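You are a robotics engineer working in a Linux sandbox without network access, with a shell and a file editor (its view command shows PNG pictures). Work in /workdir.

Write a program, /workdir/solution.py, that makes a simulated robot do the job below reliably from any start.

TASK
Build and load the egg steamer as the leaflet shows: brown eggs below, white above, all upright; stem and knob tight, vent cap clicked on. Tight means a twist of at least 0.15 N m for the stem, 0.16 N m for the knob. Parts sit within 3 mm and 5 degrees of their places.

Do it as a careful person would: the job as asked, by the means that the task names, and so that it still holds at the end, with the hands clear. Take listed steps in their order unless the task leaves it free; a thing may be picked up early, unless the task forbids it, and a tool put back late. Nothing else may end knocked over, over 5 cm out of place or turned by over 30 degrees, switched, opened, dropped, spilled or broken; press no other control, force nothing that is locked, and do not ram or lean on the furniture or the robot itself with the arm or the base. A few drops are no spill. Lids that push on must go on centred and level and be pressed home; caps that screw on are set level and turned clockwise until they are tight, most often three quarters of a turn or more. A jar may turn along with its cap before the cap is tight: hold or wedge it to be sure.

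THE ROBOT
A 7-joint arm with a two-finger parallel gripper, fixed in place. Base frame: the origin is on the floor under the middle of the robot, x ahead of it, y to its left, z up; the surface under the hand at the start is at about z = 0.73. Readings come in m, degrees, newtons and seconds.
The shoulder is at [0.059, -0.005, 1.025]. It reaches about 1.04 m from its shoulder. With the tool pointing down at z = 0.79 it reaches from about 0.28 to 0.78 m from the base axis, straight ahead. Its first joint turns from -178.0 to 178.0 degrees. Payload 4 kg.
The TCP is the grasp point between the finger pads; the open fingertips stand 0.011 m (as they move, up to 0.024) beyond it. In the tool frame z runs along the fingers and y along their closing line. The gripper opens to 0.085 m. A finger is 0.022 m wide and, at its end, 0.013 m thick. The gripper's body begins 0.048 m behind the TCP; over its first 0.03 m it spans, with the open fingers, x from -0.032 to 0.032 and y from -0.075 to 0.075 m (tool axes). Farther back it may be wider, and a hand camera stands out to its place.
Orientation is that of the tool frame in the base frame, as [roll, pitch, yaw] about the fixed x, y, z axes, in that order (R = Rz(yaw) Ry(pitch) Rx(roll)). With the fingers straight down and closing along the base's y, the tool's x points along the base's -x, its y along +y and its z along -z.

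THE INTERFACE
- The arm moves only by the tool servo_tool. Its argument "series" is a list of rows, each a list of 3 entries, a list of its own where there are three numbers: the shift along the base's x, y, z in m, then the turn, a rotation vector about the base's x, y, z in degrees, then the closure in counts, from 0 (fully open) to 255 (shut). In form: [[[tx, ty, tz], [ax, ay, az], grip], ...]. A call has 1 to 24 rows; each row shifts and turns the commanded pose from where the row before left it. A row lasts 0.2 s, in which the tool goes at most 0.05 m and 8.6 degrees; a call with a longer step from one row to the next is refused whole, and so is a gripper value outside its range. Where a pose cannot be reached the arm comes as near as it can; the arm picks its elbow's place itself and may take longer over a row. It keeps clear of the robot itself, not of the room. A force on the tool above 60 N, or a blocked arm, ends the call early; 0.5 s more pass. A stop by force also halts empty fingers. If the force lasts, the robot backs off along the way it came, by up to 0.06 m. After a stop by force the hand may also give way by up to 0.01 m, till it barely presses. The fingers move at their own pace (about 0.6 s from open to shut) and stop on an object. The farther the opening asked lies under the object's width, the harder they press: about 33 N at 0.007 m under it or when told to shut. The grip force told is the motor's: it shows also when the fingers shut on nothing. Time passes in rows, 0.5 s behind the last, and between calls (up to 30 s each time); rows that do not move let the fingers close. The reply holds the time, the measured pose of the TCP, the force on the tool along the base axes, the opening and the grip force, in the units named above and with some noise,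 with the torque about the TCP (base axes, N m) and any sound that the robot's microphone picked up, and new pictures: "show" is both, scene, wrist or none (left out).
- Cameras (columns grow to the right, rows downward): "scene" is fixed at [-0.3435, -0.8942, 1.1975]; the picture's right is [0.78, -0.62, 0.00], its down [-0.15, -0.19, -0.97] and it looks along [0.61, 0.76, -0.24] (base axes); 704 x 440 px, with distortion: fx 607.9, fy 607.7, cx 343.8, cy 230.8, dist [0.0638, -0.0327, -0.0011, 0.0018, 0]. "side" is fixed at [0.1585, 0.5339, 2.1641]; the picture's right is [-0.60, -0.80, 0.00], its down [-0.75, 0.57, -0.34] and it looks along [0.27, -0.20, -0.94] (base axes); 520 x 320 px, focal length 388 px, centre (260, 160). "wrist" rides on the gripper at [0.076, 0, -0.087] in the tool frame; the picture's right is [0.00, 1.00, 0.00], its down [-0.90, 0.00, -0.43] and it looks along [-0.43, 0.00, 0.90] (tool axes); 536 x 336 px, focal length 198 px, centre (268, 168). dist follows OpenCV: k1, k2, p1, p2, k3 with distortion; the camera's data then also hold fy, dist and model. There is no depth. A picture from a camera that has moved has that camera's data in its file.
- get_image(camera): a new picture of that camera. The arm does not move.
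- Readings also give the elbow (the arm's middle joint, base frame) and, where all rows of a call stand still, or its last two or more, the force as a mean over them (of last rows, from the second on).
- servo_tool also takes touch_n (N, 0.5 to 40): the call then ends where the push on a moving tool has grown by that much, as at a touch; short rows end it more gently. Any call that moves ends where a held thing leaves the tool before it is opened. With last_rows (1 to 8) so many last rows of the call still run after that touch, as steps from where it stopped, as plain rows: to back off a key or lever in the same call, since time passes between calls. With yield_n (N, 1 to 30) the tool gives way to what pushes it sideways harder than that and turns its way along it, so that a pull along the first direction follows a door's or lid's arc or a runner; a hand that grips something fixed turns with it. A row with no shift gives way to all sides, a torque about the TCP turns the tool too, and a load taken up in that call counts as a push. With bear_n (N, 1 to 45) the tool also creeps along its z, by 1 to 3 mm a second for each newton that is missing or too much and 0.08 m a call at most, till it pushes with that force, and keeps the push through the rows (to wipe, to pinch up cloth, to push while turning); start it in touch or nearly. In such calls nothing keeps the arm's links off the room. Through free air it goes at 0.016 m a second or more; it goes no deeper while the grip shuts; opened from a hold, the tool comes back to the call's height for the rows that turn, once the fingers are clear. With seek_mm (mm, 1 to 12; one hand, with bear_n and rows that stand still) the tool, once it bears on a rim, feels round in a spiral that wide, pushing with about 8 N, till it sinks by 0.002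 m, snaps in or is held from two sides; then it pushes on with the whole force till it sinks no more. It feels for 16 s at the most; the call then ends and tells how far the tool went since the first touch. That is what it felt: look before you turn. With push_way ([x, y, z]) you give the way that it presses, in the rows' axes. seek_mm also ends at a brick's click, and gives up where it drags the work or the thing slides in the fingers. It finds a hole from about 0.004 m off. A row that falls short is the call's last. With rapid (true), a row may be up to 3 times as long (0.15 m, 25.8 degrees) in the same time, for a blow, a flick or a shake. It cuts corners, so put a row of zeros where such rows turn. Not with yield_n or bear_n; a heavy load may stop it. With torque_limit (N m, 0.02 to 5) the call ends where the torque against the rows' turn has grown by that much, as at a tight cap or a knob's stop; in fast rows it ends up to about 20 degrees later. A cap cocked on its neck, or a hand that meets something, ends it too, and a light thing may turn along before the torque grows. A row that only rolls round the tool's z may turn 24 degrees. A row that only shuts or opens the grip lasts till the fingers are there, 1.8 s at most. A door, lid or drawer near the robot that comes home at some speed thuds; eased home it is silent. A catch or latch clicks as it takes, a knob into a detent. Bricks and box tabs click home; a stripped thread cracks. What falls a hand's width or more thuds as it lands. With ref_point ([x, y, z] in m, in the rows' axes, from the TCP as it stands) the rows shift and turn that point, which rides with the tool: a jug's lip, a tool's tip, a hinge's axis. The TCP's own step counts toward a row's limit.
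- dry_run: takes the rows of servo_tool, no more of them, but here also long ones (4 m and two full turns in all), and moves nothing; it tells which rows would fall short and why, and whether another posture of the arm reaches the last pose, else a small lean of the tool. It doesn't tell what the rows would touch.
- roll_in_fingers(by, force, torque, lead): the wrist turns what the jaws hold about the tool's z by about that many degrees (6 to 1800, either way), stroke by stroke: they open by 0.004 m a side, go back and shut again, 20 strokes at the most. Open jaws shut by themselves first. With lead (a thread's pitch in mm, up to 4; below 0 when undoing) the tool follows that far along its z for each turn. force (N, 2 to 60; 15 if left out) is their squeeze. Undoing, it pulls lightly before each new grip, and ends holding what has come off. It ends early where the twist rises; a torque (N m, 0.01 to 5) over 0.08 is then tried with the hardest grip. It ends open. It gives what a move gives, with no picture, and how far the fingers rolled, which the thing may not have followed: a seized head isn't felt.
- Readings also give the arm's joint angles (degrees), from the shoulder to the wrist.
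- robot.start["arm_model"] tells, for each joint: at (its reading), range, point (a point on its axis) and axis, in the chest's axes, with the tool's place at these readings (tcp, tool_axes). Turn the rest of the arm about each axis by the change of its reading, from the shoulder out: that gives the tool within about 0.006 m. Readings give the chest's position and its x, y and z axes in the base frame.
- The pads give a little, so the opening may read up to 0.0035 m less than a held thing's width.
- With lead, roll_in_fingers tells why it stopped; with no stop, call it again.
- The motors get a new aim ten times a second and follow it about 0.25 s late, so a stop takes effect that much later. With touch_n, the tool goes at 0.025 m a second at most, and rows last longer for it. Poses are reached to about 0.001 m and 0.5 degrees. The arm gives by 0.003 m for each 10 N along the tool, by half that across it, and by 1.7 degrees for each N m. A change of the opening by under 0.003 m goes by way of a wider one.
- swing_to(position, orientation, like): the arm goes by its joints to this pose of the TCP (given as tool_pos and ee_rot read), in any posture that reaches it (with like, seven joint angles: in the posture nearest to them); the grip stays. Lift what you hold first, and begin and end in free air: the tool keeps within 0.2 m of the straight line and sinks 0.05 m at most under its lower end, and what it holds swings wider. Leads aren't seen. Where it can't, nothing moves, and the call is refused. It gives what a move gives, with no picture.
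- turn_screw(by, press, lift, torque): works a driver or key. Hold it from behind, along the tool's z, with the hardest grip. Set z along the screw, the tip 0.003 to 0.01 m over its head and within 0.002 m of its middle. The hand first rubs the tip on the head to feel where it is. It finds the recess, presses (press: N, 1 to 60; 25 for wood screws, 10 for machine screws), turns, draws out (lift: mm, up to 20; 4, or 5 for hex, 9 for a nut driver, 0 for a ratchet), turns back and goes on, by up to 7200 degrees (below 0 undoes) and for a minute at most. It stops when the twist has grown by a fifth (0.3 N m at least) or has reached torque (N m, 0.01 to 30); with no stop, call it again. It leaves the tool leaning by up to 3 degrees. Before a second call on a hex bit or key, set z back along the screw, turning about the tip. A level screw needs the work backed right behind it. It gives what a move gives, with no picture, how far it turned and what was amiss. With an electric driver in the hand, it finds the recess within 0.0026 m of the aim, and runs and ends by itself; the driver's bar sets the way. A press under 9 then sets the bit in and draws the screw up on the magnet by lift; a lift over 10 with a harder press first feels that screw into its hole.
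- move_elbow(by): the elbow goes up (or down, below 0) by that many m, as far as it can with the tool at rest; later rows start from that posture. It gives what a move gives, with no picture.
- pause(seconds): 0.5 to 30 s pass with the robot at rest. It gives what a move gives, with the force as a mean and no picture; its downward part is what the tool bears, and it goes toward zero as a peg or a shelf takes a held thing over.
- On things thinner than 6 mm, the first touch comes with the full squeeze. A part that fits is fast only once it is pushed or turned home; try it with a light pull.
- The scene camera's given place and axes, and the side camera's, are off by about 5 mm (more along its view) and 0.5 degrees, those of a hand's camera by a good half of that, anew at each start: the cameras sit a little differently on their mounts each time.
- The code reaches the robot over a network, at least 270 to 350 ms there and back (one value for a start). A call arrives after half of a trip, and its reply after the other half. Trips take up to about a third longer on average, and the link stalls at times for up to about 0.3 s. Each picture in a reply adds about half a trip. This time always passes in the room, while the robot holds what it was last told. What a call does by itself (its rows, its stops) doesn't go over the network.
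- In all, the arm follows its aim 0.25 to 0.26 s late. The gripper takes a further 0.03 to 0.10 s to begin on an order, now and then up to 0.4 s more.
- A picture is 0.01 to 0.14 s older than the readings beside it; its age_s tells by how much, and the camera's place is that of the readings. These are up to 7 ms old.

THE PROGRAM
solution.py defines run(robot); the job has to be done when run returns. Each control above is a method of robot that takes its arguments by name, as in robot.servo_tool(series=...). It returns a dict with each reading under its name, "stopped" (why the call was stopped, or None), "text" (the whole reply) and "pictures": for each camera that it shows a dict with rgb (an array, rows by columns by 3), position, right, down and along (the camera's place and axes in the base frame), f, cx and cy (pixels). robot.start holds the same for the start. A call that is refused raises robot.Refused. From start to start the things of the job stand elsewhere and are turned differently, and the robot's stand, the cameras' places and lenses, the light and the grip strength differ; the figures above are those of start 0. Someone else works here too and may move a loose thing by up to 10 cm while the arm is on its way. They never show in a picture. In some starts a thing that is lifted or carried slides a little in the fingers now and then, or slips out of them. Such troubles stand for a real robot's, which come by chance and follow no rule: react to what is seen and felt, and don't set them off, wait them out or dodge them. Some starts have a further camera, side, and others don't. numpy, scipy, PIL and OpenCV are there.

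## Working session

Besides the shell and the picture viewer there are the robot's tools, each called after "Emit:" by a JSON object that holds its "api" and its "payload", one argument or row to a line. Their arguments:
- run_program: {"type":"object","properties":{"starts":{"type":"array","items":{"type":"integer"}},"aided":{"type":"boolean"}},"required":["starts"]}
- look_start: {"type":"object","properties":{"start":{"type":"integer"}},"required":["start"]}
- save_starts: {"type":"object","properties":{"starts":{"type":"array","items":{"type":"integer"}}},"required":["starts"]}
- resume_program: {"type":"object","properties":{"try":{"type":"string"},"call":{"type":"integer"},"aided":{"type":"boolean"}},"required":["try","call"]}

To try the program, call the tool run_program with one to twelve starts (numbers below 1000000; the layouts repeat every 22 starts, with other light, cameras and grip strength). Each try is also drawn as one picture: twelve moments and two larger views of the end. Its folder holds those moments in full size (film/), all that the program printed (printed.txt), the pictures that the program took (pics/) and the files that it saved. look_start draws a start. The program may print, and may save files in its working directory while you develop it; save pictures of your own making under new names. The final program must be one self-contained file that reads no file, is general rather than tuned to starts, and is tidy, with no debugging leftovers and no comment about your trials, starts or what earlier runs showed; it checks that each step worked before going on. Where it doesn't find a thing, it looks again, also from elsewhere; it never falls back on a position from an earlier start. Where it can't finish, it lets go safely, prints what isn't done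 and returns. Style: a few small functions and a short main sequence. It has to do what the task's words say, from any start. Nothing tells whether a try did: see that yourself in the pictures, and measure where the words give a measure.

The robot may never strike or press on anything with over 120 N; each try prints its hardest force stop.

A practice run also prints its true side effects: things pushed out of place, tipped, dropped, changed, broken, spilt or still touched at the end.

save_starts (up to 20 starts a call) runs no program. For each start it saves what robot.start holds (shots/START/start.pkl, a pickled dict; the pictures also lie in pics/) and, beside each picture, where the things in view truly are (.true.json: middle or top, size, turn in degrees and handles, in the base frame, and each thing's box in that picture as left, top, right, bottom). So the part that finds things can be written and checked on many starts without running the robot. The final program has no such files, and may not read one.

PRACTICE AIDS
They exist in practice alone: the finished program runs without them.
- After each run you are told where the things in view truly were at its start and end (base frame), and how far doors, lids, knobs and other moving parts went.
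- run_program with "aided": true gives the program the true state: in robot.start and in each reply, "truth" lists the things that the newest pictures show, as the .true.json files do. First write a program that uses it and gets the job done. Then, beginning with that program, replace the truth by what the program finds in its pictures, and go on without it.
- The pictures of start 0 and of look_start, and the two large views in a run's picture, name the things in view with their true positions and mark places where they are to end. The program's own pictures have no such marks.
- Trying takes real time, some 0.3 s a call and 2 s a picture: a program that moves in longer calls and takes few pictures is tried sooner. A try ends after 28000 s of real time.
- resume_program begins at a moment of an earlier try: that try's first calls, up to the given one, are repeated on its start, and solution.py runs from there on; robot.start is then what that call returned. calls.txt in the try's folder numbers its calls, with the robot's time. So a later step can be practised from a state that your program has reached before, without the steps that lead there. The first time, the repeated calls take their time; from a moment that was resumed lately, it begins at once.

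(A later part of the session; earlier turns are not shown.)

```bash
cd /workdir && cat src/vision.py
```

```text
# ---------------------------------------------------------------- seeing

class Camera:
    """What is learnt about the hand camera and the table during the job."""

    def __init__(self):
        self.shift, self.turn = np.zeros(3), np.zeros(3)
        self.table, self.table_colour = 0.73, np.ones(3, np.float32)


class View:
    """One picture of the hand camera."""

    def __init__(self, picture, camera, hidden=()):
        self.camera, self.rgb = camera, picture["rgb"].astype(np.float32)
        self.pos = np.array(picture["position"])
        self.axes = Rotation.from_matrix(np.array([picture[k] for k in ("right", "down", "along")]).T).as_matrix()
        self.focal, self.centre = picture["f"], np.array([picture["cx"], picture["cy"]]) - 0.5
        self.clear = self.cover(hidden)
        self.sort_colours()

    def project(self, points):
        own = ((points - self.pos) @ self.axes - self.camera.shift) @ spin(self.camera.turn)
        return self.centre + self.focal * own[..., :2] / np.maximum(own[..., 2:], 0.005)

    def cover(self, pieces):
        """1 where the picture is clear of these convex pieces, else 0."""
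        clear = np.ones(self.rgb.shape[:2], np.uint8)
        for points in pieces:
            cv2.fillConvexPoly(clear, cv2.convexHull(self.project(points).round().astype(np.int32)), 0)
        return cv2.erode(clear, np.ones((7, 7), np.uint8)).astype(np.float32)

    def past(self, things):
        """This view without what the things hide."""
        view = copy(self)
        view.clear = self.clear * self.cover([thing.place(piece) for thing in things
                                              for piece in [thing.kind.bodies[0], *thing.kind.extras]])
        return view

    def in_front(self, thing, things):
        """Those of the things that may hide a part of this one: the higher ones, and nearer ones as high."""
        def before(there, here):
            nearer = np.linalg.norm(there - self.pos) < np.linalg.norm(here - self.pos)
            return np.linalg.norm(there - here) < 0.2 and there[2] - here[2] > (-0.008 if nearer else 0.008)

        return [other for other in things if other.kind is not PAN and before(other.centre(), thing.centre())]

    def shows(self, thing):
        """Whether enough of the thing is in the picture and clear of the hand."""
        return sample(self.clear, self.project(thing.place(thing.kind.bodies[0]))).mean() > 0.4

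    def sort_colours(self):
        """Makes a mask for each colour, judged against the table's."""
        red, green, blue = cv2.split((cv2.GaussianBlur(self.rgb, (0, 0), 0.7) + 4) / (self.camera.table_colour + 4))
        warm, cold = np.log(red / green), np.log(blue / green)
        table = (abs(warm + 0.01) < 0.06) & (abs(cold + 0.02) < 0.08) & (green > 0.36)
        light = green / (np.median(green[table]) if table.sum() > 3000 else 1.0)
        grey = (np.hypot(warm - 0.11, cold - 0.07) < 0.11) & (warm + 0.5 * cold > 0.075) | (self.rgb.min(2) > 225)
        flat = table | (cold < -0.65)   # the table and the racks
        colours = dict(
            flat=flat,
            low=flat | (cold > 0.25) & (warm < -0.15) & (warm > -0.6),   # those and the egg holder
            steel=grey,
            white=grey * np.where(light > 0.9, 1.0, 0.5),
            black=(light < 0.33) & (cold < 0.3) | grey & (light < 0.6),
            yellow=(cold < -0.35) & (warm > 0.1) & (warm < 0.3 - 0.15 * cold),
            brown=(cold < -0.06) & (cold > -0.75) & (warm > 0.3 - 0.15 * cold) & (warm < 0.6),
            red=(warm > 0.35) & (cold > -0.05) | (warm > 0.6),
            green=(warm < -0.15) & (cold < -0.1))
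        self.colours = {name: mask.astype(np.float16) for name, mask in colours.items()}


def sample(image, pixels):
    """The image's values at an array of pixel places; 0 outside it."""
    grid = pixels.astype(np.float32).reshape(len(pixels), -1, 2)
    values = cv2.remap(image.astype(np.float32, copy=False), grid, None, cv2.INTER_LINEAR)
    return values.reshape(pixels.shape[:-1] + image.shape[2:])


def share(views, colour, points):
    """For each point: the share of the views in which it has this colour, and how many views show it."""
    seen = hits = 0.0
    for view in views:
        pixels = view.project(points)
        clear = sample(view.clear, pixels)
        seen, hits = seen + clear, hits + clear * sample(view.colours[colour], pixels)
    return hits / np.maximum(seen, 1e-3), seen


def blocked(views, colour, points):
    """The share of the points that are in view but never seen against this colour."""
    part, seen = share(views, colour, points)
    return np.mean((seen > 0.9) & (part * seen < 0.9))


def contrast(thing, views):
    """The brightness of the thing's mark over that of its surroundings, in the view where that is least."""
    rings = [thing.place(lathe((radius, thing.kind.mark))) for radius in (0.0015, 0.011)]
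    light = np.array([[np.median(sample(view.rgb, view.project(ring)).sum(1)) + 1 for view in views] for ring in rings])
    return (light[0] / light[1]).min()


def on_head(thing, views):
    """Whether a part that seems to stand has its bore at the top."""
    return thing.kind in (KNOB, CAP) and thing.tilt() < 45 and contrast(upended(thing), views) < 0.7


def outline(view, thing):
    """Points of the thing's own frame along its outline in this view, with the outward normals in the picture."""
    points, normals = [], []
    for piece, sign in [(p, 1) for p in thing.kind.bodies] + [(p, -1) for p in thing.kind.holes]:
        pixels = view.project(thing.place(piece))
        hull = cv2.convexHull(pixels.astype(np.float32), returnPoints=False)[:, 0]
        hull = np.append(hull, hull[0])
        sides = np.diff(pixels[hull], axis=0)
        ends = np.append(0, np.cumsum(np.linalg.norm(sides, axis=1)))
        marks = np.linspace(0, ends[-1], int(np.clip(ends[-1] / 2, 16, 150)), endpoint=False)
        points.append(np.stack([np.interp(marks, ends, piece[hull, k]) for k in range(3)], 1))
        normals.append(sign * unit(sides[np.searchsorted(ends, marks, "right") - 1, ::-1] * [1, -1]))
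    return np.vstack(points), np.vstack(normals)


def find_edges(view, thing, reach):
    """Looks across the thing's outline for the edge of its colour, up to `reach` pixels either way."""
    points, normals = outline(view, thing)
    pixels = view.project(thing.place(points))
    steps = np.arange(-reach - 2.5, reach + 2.6, 0.5)
    lines = pixels[:, None] + normals[:, None] * steps[:, None]
    shown = (sample(view.clear, lines)[:, 3:-3].min(1) > 0.99) & (thing.place(points)[:, 2] > thing.pos[2] - 0.012)
    rgb = sample(view.rgb, lines)
    own = sample(view.colours[thing.kind.colour], lines)
    if thing.kind is PAN:
        own = np.maximum(own, sample(view.colours["black"], lines))
    jump = np.linalg.norm(rgb[:, 6:-2] - rgb[:, 2:-6], axis=2)
    inside, outside = np.maximum(own[:, :-8], own[:, 2:-6]), own[:, 8:]
    peaks = (jump[:, 1:-1] > jump[:, :-2]) & (jump[:, 1:-1] >= jump[:, 2:])
    score = peaks * (np.sqrt(jump) * (0.2 + inside) * (1.05 - outside))[:, 1:-1]
    rows, best = np.arange(len(score)), score.argmax(1)
    a, b, c = (jump[rows, best + k] for k in range(3))
    offset = steps[best + 5] + 0.25 * (a - c) / np.minimum(a - 2 * b + c, -1e-6)
    found = shown & (score[rows, best] > 1.5) & (b > 9)
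    return points[found], normals[found], (pixels + normals * offset[:, None])[found], shown.sum()


def fit(things, views, loose, around=(), reaches=(5, 3, 2, 1.5), camera=None, frame=np.eye(3)):
    """Moves the things, as one body, onto their edges in the views.

    Returns the share of their visible outline that then lies on an edge, and the moved things.
    `loose` tells how far they may be off: along the frame's x, y, z in m and about them in degrees.
    The things `around` may hide them. With `camera`, the camera's mount is fitted too.
    """
    spread = np.append(loose, [0.003] * 3 + [0.4] * 3 if camera else [])
    state, mount = np.zeros(len(spread)), camera and (camera.shift, camera.turn)
    sights = [(view.past(view.in_front(thing, [*things, *around])), index)
              for view in views for index, thing in enumerate(things)]

    def changed(state):
        change = state * spread
        if camera:
            camera.shift, camera.turn = mount[0] + change[6:9], mount[1] + change[9:]
        return moved(things, frame @ change[:3], spin(frame @ change[3:6]))

    def misses(state):
        now = changed(state)
        return np.concatenate([((view.project(now[index].place(points)) - pixels) * normals).sum(1)
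                               for (view, index), (points, normals, pixels, _) in zip(sights, edges)])

    for reach in reaches:
        edges = [find_edges(view, changed(state)[index], reach) for view, index in sights]
        slopes = np.stack([misses(state + step) - misses(state - step) for step in 0.01 * np.eye(len(state))], 1) / 0.02
        for _ in range(4):
            miss = misses(state)
            weighted = slopes.T / (1 + (miss / (0.25 * reach)) ** 2) / 0.8**2
            state = state - np.linalg.solve(weighted @ slopes + np.eye(len(state)), weighted @ miss + state)
    return np.exp(-(misses(state) / 0.7) ** 2).sum() / max(sum(edge[3] for edge in edges), 20), changed(state)


def blobs(kind, views, middle, extent):
    """Places within `extent` of `middle`, and as high, where the views agree on the patch of such a thing."""
    cell, (radius, height) = 0.004, kind.patch
    steps = np.arange(-extent, extent, cell)
    grid = np.stack(np.meshgrid(middle[0] + steps, middle[1] + steps, middle[2]), -1)[:, :, 0]
    part, seen = share(views, kind.colour, grid + height * UP)
    part, seen = part.astype(np.float32), (seen > 0.9).astype(np.float32)
    size = int((radius + 0.024) / cell)
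    apart = np.hypot(*np.mgrid[-size:size + 1, -size:size + 1]) * cell

    def mean(area):
        area = area.astype(np.float32)
        return cv2.filter2D(part * seen, -1, area) / np.maximum(cv2.filter2D(seen, -1, area), 0.5 * area.sum())

    score = mean(apart < max(0.7 * radius, radius - 0.005)) - mean(abs(apart - radius - 0.016) < 0.006)
    peaks = (score > 0.25) & (score >= cv2.dilate(score, (apart < radius + 0.01).astype(np.uint8)))
    return grid[peaks][np.argsort(-score[peaks])][:40 if kind.colour == "black" else kind.count + 6]


def looseness(kind, shift=0.01, turn=10):
    """How far a thing that rests on something may be off: along x, y, z and about them."""
    return [shift, shift, 0.004, turn, turn, turn] if kind in EGGS else [shift, shift, 0.001, 0, 0, turn]


def lying(kind, spot, heading):
    """A thing that has fallen over where it stood."""
    axes, body = spin(90 * level(heading)), kind.bodies[0]
    height = kind.grip[0] / 2 + min(body[:, 2].min(), 0)
    return Thing(kind, spot + height * UP - axes @ body.mean(0), axes)


def examine(model, views, spot, around):
    """How well the things of the model explain the views when the first one is at `spot`, and those things."""
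    kind, period = model[0].kind, max(thing.kind.period for thing in model)
    guesses = [moved(model, spot - model[0].pos, spin(turn * UP)) for turn in np.arange(0.0, period or 1, 15)]
    views = [view for view in views if view.shows(guesses[0][0])]
    views = sorted(views, key=lambda view: np.linalg.norm(view.pos - spot))[:5]
    if len(views) < 2 or np.hypot(*spot[:2]) > 1.05:
        return 0.0, None
    fits = [fit(guess, views, looseness(kind), around) for guess in guesses]
    if kind in SMALL and len(model) == 1 and (fits[0][0] < 0.75 or fits[0][1][0].tilt() > 12):
        fits += [fit([lying(kind, spot, heading)], views, looseness(kind, turn=20), around)
                 for heading in np.arange(0.0, 360.0, 60.0)]
    return max(fits, key=lambda result: result[0])


def search(model, views, known, extent, least):
    """Copies of the model that the views show within `extent` of it besides the known things, the surest first."""
    spots, found = blobs(model[0].kind, views, model[0].pos, extent), []
    results = [examine(model, views, spot, known) for spot in spots]
    for quality, things in sorted(results, key=lambda result: -result[0]):
        if quality > least and all(other.gap(things[0].centre()) > 0.002 for other in known + [f[0] for f in found]):
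            found.append(things)
    return found
```

```bash
cd /workdir && sed -n 1,370p src/job.py
```

```text
# ---------------------------------------------------------------- handling

CEILING = 0.185   # over the table: nothing that stands on it reaches this high
HOLDER = 0.02     # the height of the egg holder
EGG_TOP = 0.065   # the height of an egg in it
LIFT = 0.06       # the upright part of every approach
SLANT = 55        # degrees between the fingers and a part up to which it can be stood on its foot
SPARE = 0.016     # how much wider than a thing the fingers open


def limit(cost):
    """Leaves small costs as they are and makes those over 1 prohibitive."""
    return cost + 100 * max(cost - 1, 0)


def adopt(things, measured):
    for thing, new in zip(things, measured):
        thing.pos, thing.axes = new.pos, new.axes
    return True


class Cell:
    """The arm, what it holds and what is known of the table."""

    def __init__(self, robot):
        self.arm, self.camera = Arm(robot), Camera()
        self.things, self.built, self.overview = [], [], []
        self.held = self.in_hand = self.source = None
        self.bumps = []   # the closing lines with which the fingers have just met something

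    def loose(self, kind):
        return [thing for thing in self.things if thing.kind is kind and thing not in self.built]

    def besides(self, things):
        return [other for other in self.things if other not in things and other is not self.held]

    def base(self):
        """The uppermost large part of the steamer."""
        return [thing for thing in self.built if thing.kind in LARGE][-1]

    def stack(self):
        return Thing(STACK, self.base().pos, np.eye(3))

    def in_steamer(self, thing):
        return np.linalg.norm((thing.pos - self.base().pos)[:2]) < 0.1

    def group(self, thing):
        """The thing and those that move with it."""
        return [thing] + [other for other in self.built if other is not thing and thing in self.built]

    def note_hold(self, thing):
        self.in_hand = Thing(thing.kind, (thing.pos - self.arm.pos) @ self.arm.axes, self.arm.axes.T @ thing.axes)

    def carried(self):
        """The held thing where the hand now has it."""
        arm, thing = self.arm, self.held
        if arm.reply["finger_force"] < 3:
            raise Trouble(f"the {thing.kind.name} has left the fingers")
        thing.pos, thing.axes = arm.pos + arm.axes @ self.in_hand.pos, arm.axes @ self.in_hand.axes
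        return thing

    def picture(self):
        arm = self.arm
        picture = arm.robot.get_image(camera="wrist")["pictures"]["wrist"]
        return View(picture, self.camera, [arm.pos + piece @ arm.axes.T for piece in finger_pieces(arm.width)])

    # ---- free travel

    def cruise(self, load=None):
        """The height of the TCP at which the hand and its load, or the load to come, clear everything."""
        floor = max([self.camera.table] + [thing.pos[2] for thing in self.besides([]) if thing.kind is DOME])
        load = load or self.held
        return floor + CEILING + (load.kind.grip[1] + 0.04 if load else 0.025)

    def raised(self, pos, axes, load=None):
        """The place at cruising height behind the tool."""
        return pos + axes[:, 2] * min((self.cruise(load) - pos[2]) / axes[2, 2], 0)

    def travel(self, pos, axes):
        """Up, across and down along the tool's axis to a pose in free air."""
        arm = self.arm
        start, end = (self.raised(arm.pos, arm.axes), arm.axes), (self.raised(pos, axes), axes)
        arm.move(route((arm.pos, arm.axes), start) + route(start, end))
        if arm.astray(end[0]):
            arm.swing(*end)
        arm.go(pos, axes)

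    def carry_egg(self, pos, axes):
        """Takes the held egg to a pose in free air, no higher than the things in its way require."""
        arm, things = self.arm, self.besides([]) + [self.stack()]
        body = np.vstack([hand_points(self.held.kind.grip[0] + SPARE), self.in_hand.place(EGG[::7])])
        poses, heights = route((arm.pos, arm.axes), (pos, axes)), []
        for place, way in poses:
            points = place + body @ way.T
            lift = max(self.camera.table + EGG_TOP + 0.02 - points[:, 2].min(), 0)
            while any(thing.gap(points + lift * UP).min() < 0.02 for thing in things):
                lift += 0.005
            heights.append(place[2] + lift)
        rows = np.arange(len(poses))
        heights = (heights - 0.012 * np.maximum(abs(rows[:, None] - rows) - 1, 0)).max(1)   # climb in good time
        poses = [(np.append(place[:2], height), way) for (place, way), height in zip(poses, heights)]
        arm.move(route((arm.pos, arm.axes), poses[0]) + poses[1:])
        if arm.astray(poses[-1][0]):
            self.travel(pos, axes)
        arm.go(pos, axes)

    def withdraw(self):
        self.arm.go(self.arm.pos + LIFT * UP, within=0.02)

    def look(self, target, heading, side):
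        """A picture with the target to one side, the camera turned by `heading` from outward."""
        height, poses = max(self.cruise(), target[2] + 0.12), []
        for tilt in range(0, 45, 10):
            axes = hand_axes(azimuth(target) + heading, tilt, azimuth(target))
            ray, pos = axes @ [-0.1, side, 1.0], target - axes @ CAMERA
            poses.append((pos + ray * (height - pos[2]) / ray[2], axes, tilt / 200))
        pos, axes, _ = min(poses, key=lambda pose: strain(*pose[:2]) + pose[2])
        self.travel(pos, axes)
        return self.picture().past([self.carried()] if self.held else [])

    # ---- finding things

    def find(self, kind, views, known, least, middle=(0.2, 0.0), extent=0.9):
        """Loose things of this kind besides the known ones: on the table or, for eggs, on the upper rack."""
        heights, found = [self.camera.table + (0.026 if kind in EGGS else 0)], []
        if kind in EGGS:
            heights += [seats(rack)[0][2] for rack in self.built if rack.kind is RACK][1:]
        for height in heights:
            model = Thing(kind, np.append(middle, height), np.eye(3))
            found += [things[0] for things in search([model], views, known + found, extent, least)]
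        return found

    def missing(self):
        """The kinds of the things that are not yet known, once for each such thing."""
        known = [thing.kind for thing in self.things]
        return [kind for kind in LARGE + SMALL for _ in range(kind.count - known.count(kind))]

    def stock_up(self, views):
        for kind in dict.fromkeys(self.missing()):
            self.things += self.find(kind, views, self.besides([]), kind.seen)[:self.missing().count(kind)]

    def hunt(self):
        """Looks over the work area, from one place after another, until every thing is known."""
        angles = [azimuth(thing.pos) for thing in self.things] or [-45.0, 45.0]
        angles, self.overview = np.linspace(min(angles) - 5, max(angles) + 5, 5), []
        for radius, height, tilt in ((0.5, 0.35, 25), (0.42, 0.26, 8), (0.64, 0.33, 25)):
            angles = angles[::-1]
            for angle in angles:
                self.travel(radius * level(angle) + [*SHOULDER[:2], self.camera.table + height], hand_axes(angle, tilt))
                self.overview.append(self.picture())
            self.stock_up(self.overview)
            if not self.missing():
                return
        raise Trouble("not found: " + ", ".join(kind.name for kind in self.missing()))

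    def survey(self):
        """Finds the table's colour and height, the camera's true mount and all the parts."""
        arm, camera, views, self.things = self.arm, self.camera, [], []
        arm.go(np.append(arm.pos[:2], max(arm.pos[2], 1.06)))
        for angle in np.arange(75.0, -76.0, -30.0):
            arm.swing(0.45 * level(angle) + [*SHOULDER[:2], 1.15], hand_axes(angle, 27))
            views.append(self.picture())
        racks = self.find(RACK, views, [], RACK.seen / 2)
        if not racks:
            raise Trouble("no rack in sight")
        rack = min(racks[:2], key=lambda thing: np.hypot(*thing.pos[:2]))
        views += [self.look(rack.pos, *place) for place in ((-90, -0.4), (-90, 0.4), (0, 0), (90, -0.4), (90, 0.4))]
        quality, (rack,) = fit([rack], views, [0.01, 0.01, 0.01, 0, 0, 5], (), (8, 5, 3, 2, 1.5, 1.5), camera)
        if quality < 0.7:
            raise Trouble("the camera could not be checked against a rack")
        around = [sample(view.rgb, view.project(rack.place(lathe((0.1, 0))))) for view in views[-5:]]
        camera.table, camera.table_colour = rack.pos[2], np.median(np.vstack(around), 0)
        for view in views:
            view.sort_colours()
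        self.stock_up(views)
        self.hunt()
        self.overview += views
        self.built = self.loose(PAN)

    def measure(self, things, views, loose, lenience=1.0):
        """Fits the things, as one body, near where they were; tells whether they were seen there."""
        quality, fitted = fit(things, views, loose, self.besides(things))
        return quality > lenience * min(thing.kind.seen for thing in things) and adopt(things, fitted)

    def refit(self, things, views):
        """Fits the first of the things by itself, the pan from several turns, and moves the others along."""
        first, loose = things[0], [0.001, 0.001, 0, 0, 0, 3]
        fits = [fit(moved([first], 0, spin(turn * UP)), views, loose, self.besides([first]))
                for turn in ((0, -5, 5, -10, 10) if first.kind is PAN else (0,))]
        quality, (best,) = max(fits, key=lambda result: result[0])
        if quality > 0.65 * first.kind.seen:
            adopt(things, moved(things, best.pos - first.pos, best.axes @ first.axes.T))

    def update(self, thing, views):
        """Finds the thing where it was or else nearby; tells whether it was seen."""
        group = self.group(thing)
        stubby = thing.kind in (KNOB, CAP) and thing not in self.built   # much the same standing as lying
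        if self.measure(group, views, looseness(thing.kind), 1.3 if stubby else 1.0):
            return True
        known, least = self.besides(group), min(part.kind.seen for part in group)
        if thing in self.built:
            found = search(group, views, known, 0.15, least)
        else:
            found = [[other] for other in self.find(thing.kind, views, known, least, thing.pos[:2], 0.15)]
        return bool(found) and adopt(group, found[0])

    def locate(self, thing):
        """Finds the thing and its neighbours anew from close by; returns the views."""
        sides, views = (0.9, -0.9) if self.held and self.held.kind in (RACK, DOME) else (0.4, -0.4), []
        for heading in (0, 70, -70):
            views += [self.look(thing.centre(), heading, side) for side in sides]
            if self.update(thing, views):
                for other in self.besides(self.built + [thing]):
                    if other.gap(thing.pos) < 0.15 and all(view.shows(other) for view in views):
                        self.update(other, views)
                return views
        if thing not in self.built:
            self.things.remove(thing)
        raise Trouble(f"the {thing.kind.name} is not to be seen")

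    def tell_ends(self, thing):
        """Looks at a lying part from both ends to learn which of them is its foot."""
        heading = wrap(bearing(thing.axes[:, 2]) + 90 - azimuth(thing.pos), 180)
        views = [self.look(thing.centre(), heading, side) for side in (0.8, -0.8)]
        self.update(thing, views)
        adopt([thing], [min(thing, upended(thing), key=lambda way: contrast(way, views))])
        return views

    def find_fallen(self, thing, spot):
        """Finds a thing near this spot, with no notion of how it lies."""
        thing.pos = np.append(spot[:2], self.camera.table - 0.03)
        return self.locate(thing)

    def clearing(self, thing):
        """The spot within easy reach that has the most bare table round it, the thing itself apart."""
        self.hunt()
        spots = np.append(SHOULDER[:2], self.camera.table) + np.vstack(
            [radius * level(np.arange(-120.0, 120.0, 3.0)) for radius in np.arange(0.4, 0.65, 0.03)])
        around = spots[:, None] + lathe(*[(radius, 0) for radius in np.arange(0.02, 0.2, 0.02)])
        part, seen = share(self.overview, "flat", around)
        bare = (part * seen > 0.9) | (thing.gap(around) < 0.01)
        bare &= np.all([other.gap(around + 0.01 * UP) > 0.01 for other in self.besides([thing])], 0)
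        return spots[np.argmin((~bare / np.linalg.norm(around - spots[:, None], axis=2) ** 2).sum(1))]

    def confirm(self, thing, views):
        """A last look before the hand goes down: at how the held thing sits, and whether this one has stayed."""
        view, group, before = self.picture(), self.group(thing), thing.pos
        if self.held:
            self.check_hold(view)
            view = view.past([self.carried()])
        seen = self.measure(group, [view], looseness(thing.kind, 0.002, 1), 0.75)
        if not seen or np.linalg.norm(thing.pos - before) > 0.004:
            raise Trouble(f"the {thing.kind.name} is not where it was")
        self.measure(group, views + [view], looseness(thing.kind, 0.003, 4))
        if thing.kind in LARGE and len(group) > 1:
            self.measure([thing], views + [view], looseness(thing.kind, 0.001, 1), 0.65)

    def check_hold(self, view):
        """Measures how the thing now sits between the fingers, in which it may have slid or, an egg, turned."""
        arm, best = self.arm, 0.4
        thing = seen = self.carried()
        loose, reaches = [0.002, 0.0005, 0.002, 2, 3, 1], (12, 8, 5, 3, 2, 1.5)
        for slide in box((0, 0.007, -0.007), (0,), (0, 0.007, -0.007, 0.014)):
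            guess = moved([thing], arm.axes @ slide, np.eye(3))
            quality, (fitted,) = fit(guess, [view], loose, reaches=reaches, frame=arm.axes)
            if quality > best:
                best, seen = quality + 0.1, believed(fitted, thing.axes[:, 2], 5)
            best = max(best, 0.5)
        if thing.kind in EGGS or np.linalg.norm(view.project(seen.centre()) - view.project(thing.centre())) > 3:
            self.note_hold(seen)

    # ---- picking and placing

    def awkward(self, load, pos, axes, obstacles):
        """The cost of a low pose: the arm's strain on the way up from it and how near the hand comes to things."""
        hand = pos + hand_points(load.kind.grip[0] + SPARE) @ axes.T
        gap = min([thing.gap(hand).min() for thing in obstacles] + [1.0])
        reach = max(strain(p, axes) for p in (pos, pos + LIFT * UP, self.raised(pos + LIFT * UP, axes, load)))
        return limit(reach) + limit(max(0.016 - gap, 0) ** 2 / 0.012**2)

    def obstacles(self, thing, pos):
        """What the hand must keep clear of with the thing at `pos`; what lies right under that does not count."""
        return [other for other in self.besides([thing]) if other.gap(pos) < 0.2
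                and (other.kind in EGGS or np.linalg.norm((other.pos - pos)[:2]) > 0.01)]

    def clutter(self, thing, pos, axes, views):
        """The cost of a grasp for those of the hand's lowest points that no view shows to lie in free air."""
        width, _, floor = thing.kind.grip
        hand = pos + hand_points(width + SPARE) @ axes.T
        cost = 5 * blocked(views, "low", hand[np.argsort(hand[:, 2])[:200]])
        if thing.pos[2] + floor < self.camera.table + HOLDER:
            tips = pos + footprint(width + SPARE) @ axes.T
            cost += 15 * (blocked(views, "flat", tips) - blocked(views, "low", tips))
        return cost

    def plan_grasp(self, thing, views, steepest=40, overturned=False):
        """The way of the hand that suits the arm, the neighbours and whatever else is seen to stand there."""
        axis, outside, plans = thing.axes[:, 2] * (-1 if overturned else 1), not self.in_steamer(thing), []
        obstacles = self.obstacles(thing, thing.pos) + ([self.stack()] if outside else [])
        for heading in bearing(axis) + np.arange(0.0, 360.0, 10.0):
            for tilt in range(-steepest, steepest + 1, 10):
                axes = hand_axes(heading, tilt)
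                pos = grasp_point(thing, axes)
                slant = between(axes[:, 2], -axis)
                cost = (tilt / 60) ** 2 + (slant / 60) ** 2 + 40 * (axes[:, 1] @ axis) ** 2
                cost += 10 * (slant > SLANT and thing.kind not in EGGS)
                cost += 2 * sum(abs(axes[:, 1] @ line) > 0.85 for line in self.bumps)
                plans.append((cost + self.awkward(thing, pos, axes, obstacles), pos, axes))
        if outside:
            plans = [(cost + self.clutter(thing, pos, axes, self.overview + views), pos, axes)
                     for cost, pos, axes in sorted(plans, key=lambda plan: plan[0])[:80]]
        cost, _, axes = min(plans, key=lambda plan: plan[0])
        if cost > 40:
            raise Trouble(f"there is no room to take the {thing.kind.name}")
        return axes

    def reach(self, thing, axes, views):
        """Brings the open fingers round the thing; less deep where they keep meeting something."""
        arm = self.arm
        arm.fingers(thing.kind.grip[0] + SPARE)
        self.travel(grasp_point(thing, axes) + LIFT * UP, axes)
        self.confirm(thing, views)
        pos = grasp_point(thing, arm.axes) + 0.006 * (len(self.bumps) > 1) * UP
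        touched = arm.feel(pos + 0.003 * UP, 5)
        if not touched:
            arm.settle(pos)
        if touched or arm.force() > 2.5:
            self.bumps.append(arm.axes[:, 1])
            raise Trouble(f"the hand met something at the {thing.kind.name}")
        self.bumps = []

    def clasp(self, kind, squeeze=0.008):
        arm = self.arm
        arm.fingers(kind.grip[0] - (0.0045 if kind in EGGS else squeeze))
        if arm.reply["finger_force"] < 5 or abs(arm.width - kind.grip[0]) > 0.004:
            raise Trouble(f"the fingers did not get the {kind.name}")

    def take(self, thing, axes, views):
        arm, kind = self.arm, thing.kind
        self.reach(thing, axes, views)
        self.clasp(kind)
        self.held, self.source = thing, (thing.centre(), arm.axes)
        self.note_hold(believed(thing, UP, 5 if self.in_steamer(thing) else 8))
        self.in_hand.pos -= self.in_hand.place(kind.grip[1] * UP) * [0, 1, 0]
        arm.go(arm.pos + LIFT * UP)

    def fetch(self, kind):
        """Takes a loose thing of this kind into the hand, unless one is there already."""
        if self.held:
            return self.carried()
        if not self.loose(kind):
            self.hunt()
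        thing = min(self.loose(kind), key=lambda thing: np.hypot(*thing.pos[:2]) - (thing.tilt() > 15))
        views = self.locate(thing)
        for dome in self.loose(DOME):
            if dome is not thing and dome.gap(thing.pos) < 0.2:   # too tall to show in the views of its neighbours
                self.locate(dome)
        if kind not in EGGS and (thing.tilt() > 45 or on_head(thing, views)):
            views = self.stand_up(thing)
        self.take(thing, self.plan_grasp(thing, views), views)
        return self.carried()

    def stand_up(self, thing):
        """Brings a fallen part to a clear spot and there, by quarter turns, onto its foot; returns views of it."""
        spot, views = self.clearing(thing), self.locate(thing)
        for steepest in [10] + [40] * 6:
            overturned = on_head(thing, views)
            if thing.tilt() > 45:
```

```bash
cd /workdir && sed -n 371,720p src/job.py; cat src/debug.py
```

```text
                views += self.tell_ends(thing)
            elif not overturned:
                return views
            self.take(thing, self.plan_grasp(thing, views, steepest, overturned), views)
            if overturned:
                self.in_hand = upended(self.in_hand)
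            self.put_down(spot, self.plan_tip(spot))
            views = self.find_fallen(thing, spot)
        raise Trouble(f"the {thing.kind.name} does not stay on its foot")

    def plan_tip(self, spot):
        """The way of the hand that rests the held part here as near upright as can be, and ready for the next turn."""
        arm, thing = self.arm, self.carried()
        leans = [spin(angle * arm.axes[:, 1]) for angle in range(-100, 101)]
        leans = [lean for lean in leans if -0.65 < lean[2] @ arm.axes[:, 0] < 0.8 and lean[2] @ arm.axes[:, 2] < 0]
        tilts = between(np.array(leans) @ thing.axes[:, 2], UP)
        best, obstacles, plans = np.argmin(tilts + 5 * abs(wrap(tilts, 90))), self.obstacles(thing, spot), []
        for yaw in range(0, 360, 15):
            turn = spin(yaw * UP) @ leans[best]
            ways = [turn @ arm.axes] + [hand_axes(bearing(-turn @ thing.axes[:, 2]) + off, 40) for off in (-10, 0, 10)]
            now, *then = (self.awkward(thing, spot + 0.025 * UP, axes, obstacles) for axes in ways)
            plans.append((now + np.minimum(then, 2).sum() * (45 < tilts[best] < 135), ways[0]))
        cost, axes = min(plans, key=lambda plan: plan[0])
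        if cost > 40:
            raise Trouble(f"there is no room to turn the {thing.kind.name}")
        return axes

    def upright(self, yaw, part=1.0):
        """Axes of the hand that stand the held thing upright, or a part of the way, and turn it to `yaw`."""
        thing = self.carried()
        lean = spin(part * turn_onto(thing.axes[:, 2], UP))
        return spin((yaw - bearing((lean @ thing.axes)[:, 0])) * UP) @ lean @ self.arm.axes

    def plan_place(self, seats, yaws, parts=(1.0,)):
        """The best of the seats for the held thing, the way of the hand there and how much of its tilt that undoes."""
        thing, plans = self.carried(), []
        for index, seat in enumerate(seats):
            obstacles = self.obstacles(thing, seat)
            for part in parts:
                for yaw in yaws:
                    axes, left = self.upright(yaw, part), (1 - part) * thing.tilt()
                    cost = (left > 0) + left / 20 + max(between(axes[:, 2], -UP) - 43, 0)
                    cost += np.linalg.norm(turn_of(axes @ self.arm.axes.T)) / 1000
                    if thing.kind is WHITE:   # it is hard to see against the floor
                        cost += 0.5 * max(axes[:, 0] @ level(azimuth(seat)), 0)
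                    cost += self.awkward(thing, seat - axes @ self.in_hand.pos, axes, obstacles)
                    plans.append((cost, index, axes, part))
        cost, *plan = min(plans, key=lambda plan: plan[0], default=[np.inf])
        if cost > 40:
            raise Trouble(f"there is no room to set the {thing.kind.name} down")
        return plan

    def release(self):
        self.arm.fingers(self.carried().kind.grip[0] + SPARE)
        self.held = None

    def recover(self):
        """Gets the hand clear after a step has failed, and looks for what has fallen from it."""
        arm, fallen = self.arm, None
        if self.held and arm.reply["finger_force"] < 3:
            fallen, self.held = self.held, None
        if not self.held:
            arm.fingers(min(arm.width + 0.01, 0.085))
        if arm.pos[2] < self.cruise() - 0.02:
            self.withdraw()
        if fallen:
            self.find_fallen(fallen, arm.pos)

    def put_down(self, spot, axes):
        """Lowers the held thing over this spot until it rests, and lets go."""
        pos = spot - axes @ self.in_hand.centre()
        self.travel(pos + (LIFT + 0.015) * UP, axes)
        self.arm.feel(pos - 0.01 * UP, 3, 0.002)
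        self.release()
        self.withdraw()

    def stand_clear(self):
        """Leaves the hand empty and above everything."""
        if self.held:
            self.put_down(*self.source)
        self.recover()
        self.arm.go(self.raised(self.arm.pos, self.arm.axes), within=0.03)


# ---------------------------------------------------------------- the steps of the leaflet

def skew(cell, rack):
    """How far the rack is turned from having its holes toward the pan's handles as the leaflet shows."""
    return wrap(bearing(rack.axes[:, 0]) - bearing(cell.built[0].axes[:, 0]), RACK.period)


def misturn(cell, rack):
    """The turn that lines the rack up with the pan, allowing for how far tightening will drag it along."""
    drag = 1.9 if any(thing.kind is STEM for thing in cell.built) else 0.4
    return drag - skew(cell, rack)


def set_on(cell, kind, top, seat):
    """Lowers a part over the steamer's middle from the height `top` to the height `seat` over its base part."""
    arm, base, pan = cell.arm, cell.base(), cell.built[0]
    views = cell.locate(base)
    thing = cell.fetch(kind)
    yaws = bearing(pan.axes[:, 0]) + np.arange(0.0, 360.0, kind.period or 15)
    _, axes, _ = cell.plan_place([base.place(seat * UP)], yaws)
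    spot = base.place((top + 0.03) * UP) - axes @ cell.in_hand.pos
    if kind in (RACK, DOME):
        spot = cell.raised(spot, axes)
        beside = [spot + side * (spot[2] + 0.09 - base.pos[2]) * axes[:, 1] for side in (0.7, -0.7)]
        spot = min(beside, key=lambda pos: limit(strain(pos, axes)) + np.linalg.norm(pos - arm.pos))
    cell.travel(spot, axes)
    cell.confirm(base, views)
    axes = cell.upright(bearing(cell.carried().axes[:, 0]) + (misturn(cell, thing) if kind is RACK else 0))
    if kind in (RACK, DOME):
        arm.go(np.append((base.pos - axes @ cell.in_hand.pos)[:2], spot[2]), axes)
    arm.go(base.place((top + 0.006) * UP) - axes @ cell.in_hand.pos, axes)
    arm.settle(base.place((top + 0.003) * UP), cell.in_hand.pos)
    lower(cell, base.pos[2] + seat)
    cell.release()
    thing.axes = spin(bearing(thing.axes[:, 0]) * UP)
    cell.built.append(thing)
    try:
        verify(cell, base, seat, 0.005)
    except Trouble:
        cell.built.remove(thing)
        raise


def lower(cell, height):
    """Lowers the held part and pushes it lightly down to this height; where it is caught, feels round for its seat."""
    arm = cell.arm

    def above():
        return cell.carried().pos[2] - height

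    for allowed, push in ((0, {}), (0.002, {}), (0.0025, dict(seek_mm=3)), (0.0035, None)):
        if not arm.feel(arm.pos - (above() + 0.012) * UP, 3, 0.0015):
            break
        if 0 < allowed < abs(above()):
            cell.check_hold(cell.picture())
        if abs(above()) < allowed:
            return
        if push is not None:
            arm.stay(3, bear_n=8, push_way=[0, 0, -1], **push)
            arm.move([(arm.pos + 0.003 * UP, arm.axes)])
    caught_by_thread = cell.held.kind in (STEM, KNOB) and arm.feel(arm.pos + 0.012 * UP, 2.5, 0.0006)
    if not (caught_by_thread and arm.feel(arm.pos - 0.02 * UP, 3, 0.001)):
        raise Trouble(f"the {cell.held.kind.name} did not come to rest in its place")


def inspect(cell):
    """Measures the steamer from all round; returns the views."""
    base = cell.base()
    views = [cell.look(base.centre(), heading, side) for heading in (-60, 60) for side in (0.5, -0.5)]
    if not cell.update(base, views):
        raise Trouble("the steamer is not to be seen")
    split = cell.built.index(base)
    for things in (cell.built[:split], cell.built[split:]):
        cell.refit(things, views)
    return views


def verify(cell, base, height, within):
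    """Withdraws the hand and checks that the part set on last is seen at this height over `base`."""
    part = cell.built[-1]
    part.pos = base.place(height * UP)
    cell.withdraw()
    seen = cell.measure([part], inspect(cell), looseness(part.kind, 0.002, 3), 0.65)
    if not seen or abs(part.pos[2] - base.pos[2] - height) > within:
        raise Trouble(f"the {part.kind.name} is not in its place")


def align(cell):
    """Turns the rack that was set on last until it is in line with the pan."""
    arm, rack = cell.arm, cell.base()
    for allowed in (1.0, 1.0, 1.3, 1.6, 2.0):
        views = inspect(cell)
        turn = misturn(cell, rack)
        if abs(turn) < allowed:
            return
        cell.reach(rack, hand_axes(azimuth(rack.pos)), views)
        cell.clasp(RACK)
        arm.go(arm.pos, spin(turn * UP) @ arm.axes)
        rack.axes = spin(turn * UP) @ rack.axes
        arm.fingers(RACK.grip[0] + SPARE)
        cell.withdraw()
    raise Trouble("the rack does not stay in line with the pan")


def centre(cell):
    """Shifts the dome until it stands in the middle of the pan."""
    arm, pan, dome = cell.arm, cell.built[0], cell.base()
    for allowed in (0.0018, 0.0018, 0.002, 0.0022, 0.0025):
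        views = inspect(cell)
        if np.linalg.norm((dome.pos - pan.pos)[:2]) < allowed:
            return
        cell.reach(dome, hand_axes(azimuth(dome.pos)), views)
        cell.clasp(DOME)
        arm.settle(np.append(pan.pos[:2], arm.pos[2] + 0.004))
        arm.feel(arm.pos - 0.015 * UP, 3, 0.001)
        arm.fingers(DOME.grip[0] + SPARE)
        cell.withdraw()
    raise Trouble("the dome does not stay in the middle of the pan")


def tighten(cell, torque):
    """Runs the part that was set on last down its thread, then twists it tight while pressing the pan down."""
    arm, part = cell.arm, cell.built[-1]
    cell.reach(part, hand_axes(azimuth(part.pos)), cell.locate(cell.base()))
    for _ in range(5):
        if arm.read(arm.robot.roll_in_fingers(by=1800, force=15, torque=0.08, lead=1.25)):
            cell.clasp(part.kind, 0.012)
            arm.stay(3, bear_n=9)
            twist = [(arm.pos, spin(-angle * UP) @ arm.axes) for angle in range(1, 25)]
            stopped = arm.follow(twist, torque_limit=torque)
            arm.fingers(part.kind.grip[0] + SPARE)
            if stopped and "torque" in stopped:
                break
            torque = max(torque - 0.02, 0.19)
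    else:
        raise Trouble(f"the {part.kind.name} did not get tight")
    verify(cell, cell.base(), 0.022, 0.003)
    if abs(skew(cell, cell.base())) > 5:
        raise Trouble("the rack has turned out of line with the pan")


def seats(rack):
    return [rack.place(hole + 0.0138 * UP) for hole in HOLES]


def seat_egg(cell, kind):
    """Sets an egg into a free hole of the upper rack so far, as upright as the hand can."""
    arm, rack = cell.arm, cell.base()
    views = cell.locate(rack)
    egg = cell.fetch(kind)
    free = [k for k, seat in enumerate(seats(rack)) if all(other.gap(seat) > 0.01 for other in cell.besides([]))]
    parts = (1.0, 0.9, 0.8, 0.7, 0.6, 0.5, 0.4, 0.2, 0.0) if egg.tilt() > 15 else (1.0,)
    index, axes, part = cell.plan_place([seats(rack)[k] for k in free], np.arange(0.0, 360.0, 15.0), parts)
    cell.carry_egg(seats(rack)[free[index]] + LIFT * UP - axes @ cell.in_hand.pos, axes)
    cell.confirm(rack, views)
    if part == 1.0:
        axes = cell.upright(bearing(cell.carried().axes[:, 0]))
    lean = axes @ cell.in_hand.axes[:, 2]
    seat = seats(rack)[free[index]] + 0.0046 * lean[2] * lean * [1, 1, 0]
    arm.go(seat + 0.02 * UP - axes @ cell.in_hand.pos, axes)
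    if not arm.feel(seat + 0.005 * UP - arm.axes @ cell.in_hand.pos, 3, 0.002):
        arm.settle(seat + 0.003 * UP, cell.in_hand.pos)
    if not arm.feel(arm.pos - 0.012 * UP, 2, 0.0006) or np.linalg.norm(cell.carried().pos - seat) > 0.007:
        cell.check_hold(cell.picture())
        raise Trouble(f"the {kind.name} did not come to rest in its hole")
    arm.stay(10, bear_n=6, push_way=[0, 0, -1], yield_n=1)   # the hole centres the egg
    cell.release()
    if part == 1.0:
        cell.built.append(egg)
    cell.withdraw()


def load_eggs(cell, kind):
    """Fills the upper rack so far with eggs, and sets those anew that do not stand upright in their holes."""
    def eggs():
        return [thing for thing in cell.built if thing.kind is kind]

    for allowed in (4.5, 4.5, 4.5, 5.0, 5.5, 6.0):
        for _ in range(8):
            if len(eggs()) < kind.count:
                attempt(cell, seat_egg, kind)
        views = inspect(cell)
        for egg in eggs():
            seen = cell.measure([egg], views, looseness(kind, 0.003))
            offset = min(np.linalg.norm(egg.pos - seat) for seat in seats(cell.base()))
            if not seen or egg.tilt() > allowed or offset > 0.003:
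                cell.built.remove(egg)
        if len(eggs()) == kind.count:
            return
    raise Trouble(f"the {kind.name}s do not all stand upright")


def press_cap(cell):
    """Presses the cap home with the shut fingertips; if it is not heard to snap, tries it with a light pull."""
    arm, cap = cell.arm, cell.built[-1]
    axes, top = hand_axes(azimuth(cap.pos)), cap.place((0.015 + fingertip(0.0)) * UP)
    cell.travel(top + 0.03 * UP, axes)
    arm.fingers(0.0)
    arm.settle(top + 0.004 * UP)
    if not arm.feel(top - 0.022 * UP, 18, 0.0012) or abs(arm.pos[2] - top[2]) > 0.005:
        raise Trouble("the vent cap is not on the dome")
    cell.withdraw()
    if "snap" not in arm.heard:
        cell.reach(cap, axes, [])
        cell.clasp(CAP)
        start, before = arm.pos, arm.force()
        arm.feel(start + 0.003 * UP, 8, 0.0005)
        pull = before - arm.force()
        arm.feel(start - 0.002 * UP, 5, 0.0005)
        arm.fingers(CAP.grip[0] + SPARE)
        cell.withdraw()
        if pull < 1.2:
            raise Trouble("the vent cap has not clicked on")


STEPS = [
    ("finding the parts", Cell.survey),
    ("lower rack", set_on, RACK, 0.054, 0.02),
    ("lining up the lower rack", align),
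    ("stem", set_on, STEM, 0.034, 0.026),
    ("tightening the stem", tighten, 0.24),
    ("brown eggs", load_eggs, BROWN),
    ("upper rack", set_on, RACK, 0.1, 0.067),
    ("lining up the upper rack", align),
    ("knob", set_on, KNOB, 0.033, 0.029),
    ("tightening the knob", tighten, 0.21),
    ("white eggs", load_eggs, WHITE),
    ("dome", set_on, DOME, 0.049, -0.065),
    ("centring the dome", centre),
    ("vent cap", set_on, CAP, 0.16, 0.1535),
    ("pressing the vent cap home", press_cap),
    ("checking the dome", centre),
]


def attempt(cell, step, *details):
    """Does a step; where it fails, gets the hand clear and tries again."""
    for failures in range(6):
        try:
            if failures:
                cell.recover()
            return step(cell, *details)
        except (Trouble, cell.arm.robot.Refused) as trouble:
            print(f"Setback: {trouble}")
    raise Defeat


def run(robot):
    cell, todo = Cell(robot), list(STEPS)
    with suppress(Defeat):
        while todo:
            attempt(cell, *todo[0][1:])
            todo.pop(0)
    if todo:
        print("Not done:", ", ".join(step[0] for step in todo))
    with suppress(Defeat):
        attempt(cell, Cell.stand_clear)


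# ======== development only
import pickle, traceback, time, functools, sys
np.set_printoptions(precision=4, suppress=True, linewidth=220)
_LOG, _OUT, _CELL, _TAG = [], [], [], ['']
def _p(*a):
    c = _CELL[0]; _OUT.append('%6.1f ' % c.arm.reply['t'] + ' '.join(str(x) for x in a))
def _true(thing):
    names = {'rack': 'egg rack', 'pan': 'steamer pan', 'dome': 'steamer dome', 'brown egg': 'large egg', 'white egg': 'large egg'}
    T = [t for t in (_LOG[-1]['truth'] or []) if t['name'] == names.get(thing.kind.name, thing.kind.name)] if _LOG else []
    if not T: return ''
    t = min(T, key=lambda t: np.linalg.norm(np.array(t['centre']) - thing.pos))
    return 'TRUE %s yaw %s tilt %s' % (t['centre'], t['yaw'], t['tilt'])
def _d(t): return '%s %s tilt %.1f@%.0f yaw %.1f' % (t.kind.name, t.pos.round(4), t.tilt(), bearing(t.axes[:, 2]), bearing(t.axes[:, 0]))
def _state(c):
    T = c.things; ix = lambda t: T.index(t) if t in T else None
    return dict(things=[(t.kind.name, t.pos.copy(), t.axes.copy()) for t in T], built=[ix(t) for t in c.built], held=c.held and ix(c.held),
                in_hand=c.held and (c.held.kind.name, c.in_hand.pos.copy(), c.in_hand.axes.copy()), camera=dict(vars(c.camera)), source=c.source, grip=c.arm.grip)
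_STATES = {}
class _Robot:
    def __init__(s, r): s.r, s.start, s.Refused, s.n = r, r.start, r.Refused, 0
    def __getattr__(s, name):
        def call(**kw):
            out = getattr(s.r, name)(**kw); s.n += 1; c = _CELL[0]
            if name == 'get_image':
                p = out['pictures']['wrist']
                _LOG.append(dict(tag=_TAG[0], t=c.arm.reply['t'], pictures={'wrist': {**p, 'rgb': cv2.imencode('.png', p['rgb'])[1]}}, truth=out.get('truth'), pose={k: v for k, v in c.arm.reply.items() if k not in ('pictures', 'truth')}, **_state(c)))
                _p('   pic', len(_LOG) - 1, _TAG[0])
            else:
                ex = [l for l in out['text'].split('\n') if l and l.split(':')[0] not in ('t', 'tool_pos', 'ee_rot', 'contact_force', 'moment', 'width', 'finger_force', 'joint angles', 'elbow', 'chest position', 'chest axes', "joints allow a turn about the tool's z of")]
                ex = [l.replace('the force on the tool changed by as much as was asked', 'TOUCH').split('; the commanded')[0] for l in ex]
                _p('     #%d' % s.n, name.replace('servo_tool', 'st'), len(kw.get('series', [])), {k: v for k, v in kw.items() if k not in ('series', 'position', 'orientation', 'like')} or '', out['tool_pos'], 'F', out['contact_force'], 'Mz', out['moment'][2], 'w', out['width'], out['finger_force'], 'q', np.round(out['joint angles']).astype(int).tolist(), ex or '')
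            return out
        return call
def _wrap(owner, name, after=None):
    f = getattr(owner, name) if isinstance(owner, type) else owner[name]
    @functools.wraps(f)
    def g(*a, **k):
        old = _TAG[0]
        if after is None: _TAG[0] = name; _p('>', name, *[x.kind.name if isinstance(x, Thing) else x.name for x in a if isinstance(x, (Thing, Kind))])
        try: r = f(*a, **k)
        finally: _TAG[0] = old
        if after: after(r, *a, **k)
        return r
    setattr(owner, name, g) if isinstance(owner, type) else owner.__setitem__(name, g)
for _n in ('hunt', 'locate', 'reach', 'recover', 'put_down', 'stand_up'): _wrap(Cell, _n)
for _n in ('seat_egg', 'inspect', 'centre'): _wrap(globals(), _n)
def _fit(r, things, views, *a, **k):
    who = sys._getframe(2).f_code.co_name
    if who == 'measure': who = sys._getframe(3).f_code.co_name
    if who == 'update' and sys._getframe(4).f_code.co_name == 'locate' and sys._getframe(4).f_locals['thing'] is not things[0]:
        if r[0] > 0.5: return
        who = 'neighbour'
    if who not in ('examine', '<listcomp>') and (who != 'check_hold' or r[0] > 0.6): _p('  fit', who, '%dv %dt' % (len(views), len(things)), 'q %.2f' % r[0], _d(r[1][0]), _true(r[1][0]))
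_wrap(globals(), 'fit', _fit)
_wrap(globals(), 'search', lambda r, m, v, k, e, l: e < 0.5 and _p('  search', m[0].kind.name, [_d(x[0]) for x in r]))
_wrap(Cell, 'carried', lambda r, c: sys._getframe(2).f_code.co_name in ('check_hold', 'release') and _p('  held', sys._getframe(2).f_code.co_name, _d(r)))
_wrap(Cell, 'plan_grasp', lambda r, c, t, *v: _p('  grasp heading %.0f tilt %.0f' % (wrap(bearing(r[:, 0]) - azimuth(t.pos)), between(r[:, 2], -UP))))
_wrap(Cell, 'plan_place', lambda r, c, s, *a: _p('  place heading %.0f tilt %.0f' % (wrap(bearing(r[1][:, 0]) - azimuth(s[r[0]])), between(r[1][:, 2], -UP)), r[2], 'seat', s[r[0]]))
_wrap(Cell, 'clearing', lambda r, *a: _p('  clearing', r))
_wrap(globals(), 'contrast', lambda r, *a: _p('  contrast %.2f' % r))
_init = Cell.__init__
RESUME = None
def _cell(s, robot):
    _CELL[:] = [s]; _init(s, robot)
    if RESUME:
        K = {k.name: k for k in LARGE + SMALL}; R = RESUME; A = np.array
        s.things = [Thing(K[n], A(p), A(a)) for n, p, a in R['things']]; s.built = [s.things[i] for i in R['built']]
        vars(s.camera).update({k: A(v, np.float32) if k == 'table_colour' else A(v) for k, v in R['camera'].items()}); s.arm.grip = R['grip']
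        del STEPS[:R['step']]
Cell.__init__ = _cell
_attempt = attempt
def attempt(cell, step, *a):
    name = [i for i, s in enumerate(_ALL) if s[1].__name__ == step.__name__ and s[2:] == a and i not in _STATES and i >= (RESUME['step'] if RESUME else 0)]
    if name:
        _TAG[0] = step.__name__; _p('=== step', name[0], _ALL[name[0]][0], 'after call', cell.arm.robot.n); _STATES[name[0]] = dict(_state(cell), call=cell.arm.robot.n + (RESUME['call'] if RESUME else 0), step=name[0])
    return _attempt(cell, step, *a)
_ALL = list(STEPS)
_print = print
def print(*a): _p('!!', *a); _print('%.0f' % _CELL[0].arm.reply['t'], *[str(x)[:90] for x in a])
_run = run
def run(robot):
    t0 = time.time()
    try: _run(_Robot(robot))
    except Exception: _p(traceback.format_exc()); _print(traceback.format_exc()[-700:])
    open('trace.txt', 'w').write('\n'.join(_OUT)); [pickle.dump(_LOG[i:i + 80], open('log%d.pkl' % (i // 80), 'wb')) for i in range(0, len(_LOG), 80)]; pickle.dump(_STATES, open('states.pkl', 'wb')); _print('wall %.0f' % (time.time() - t0))
```

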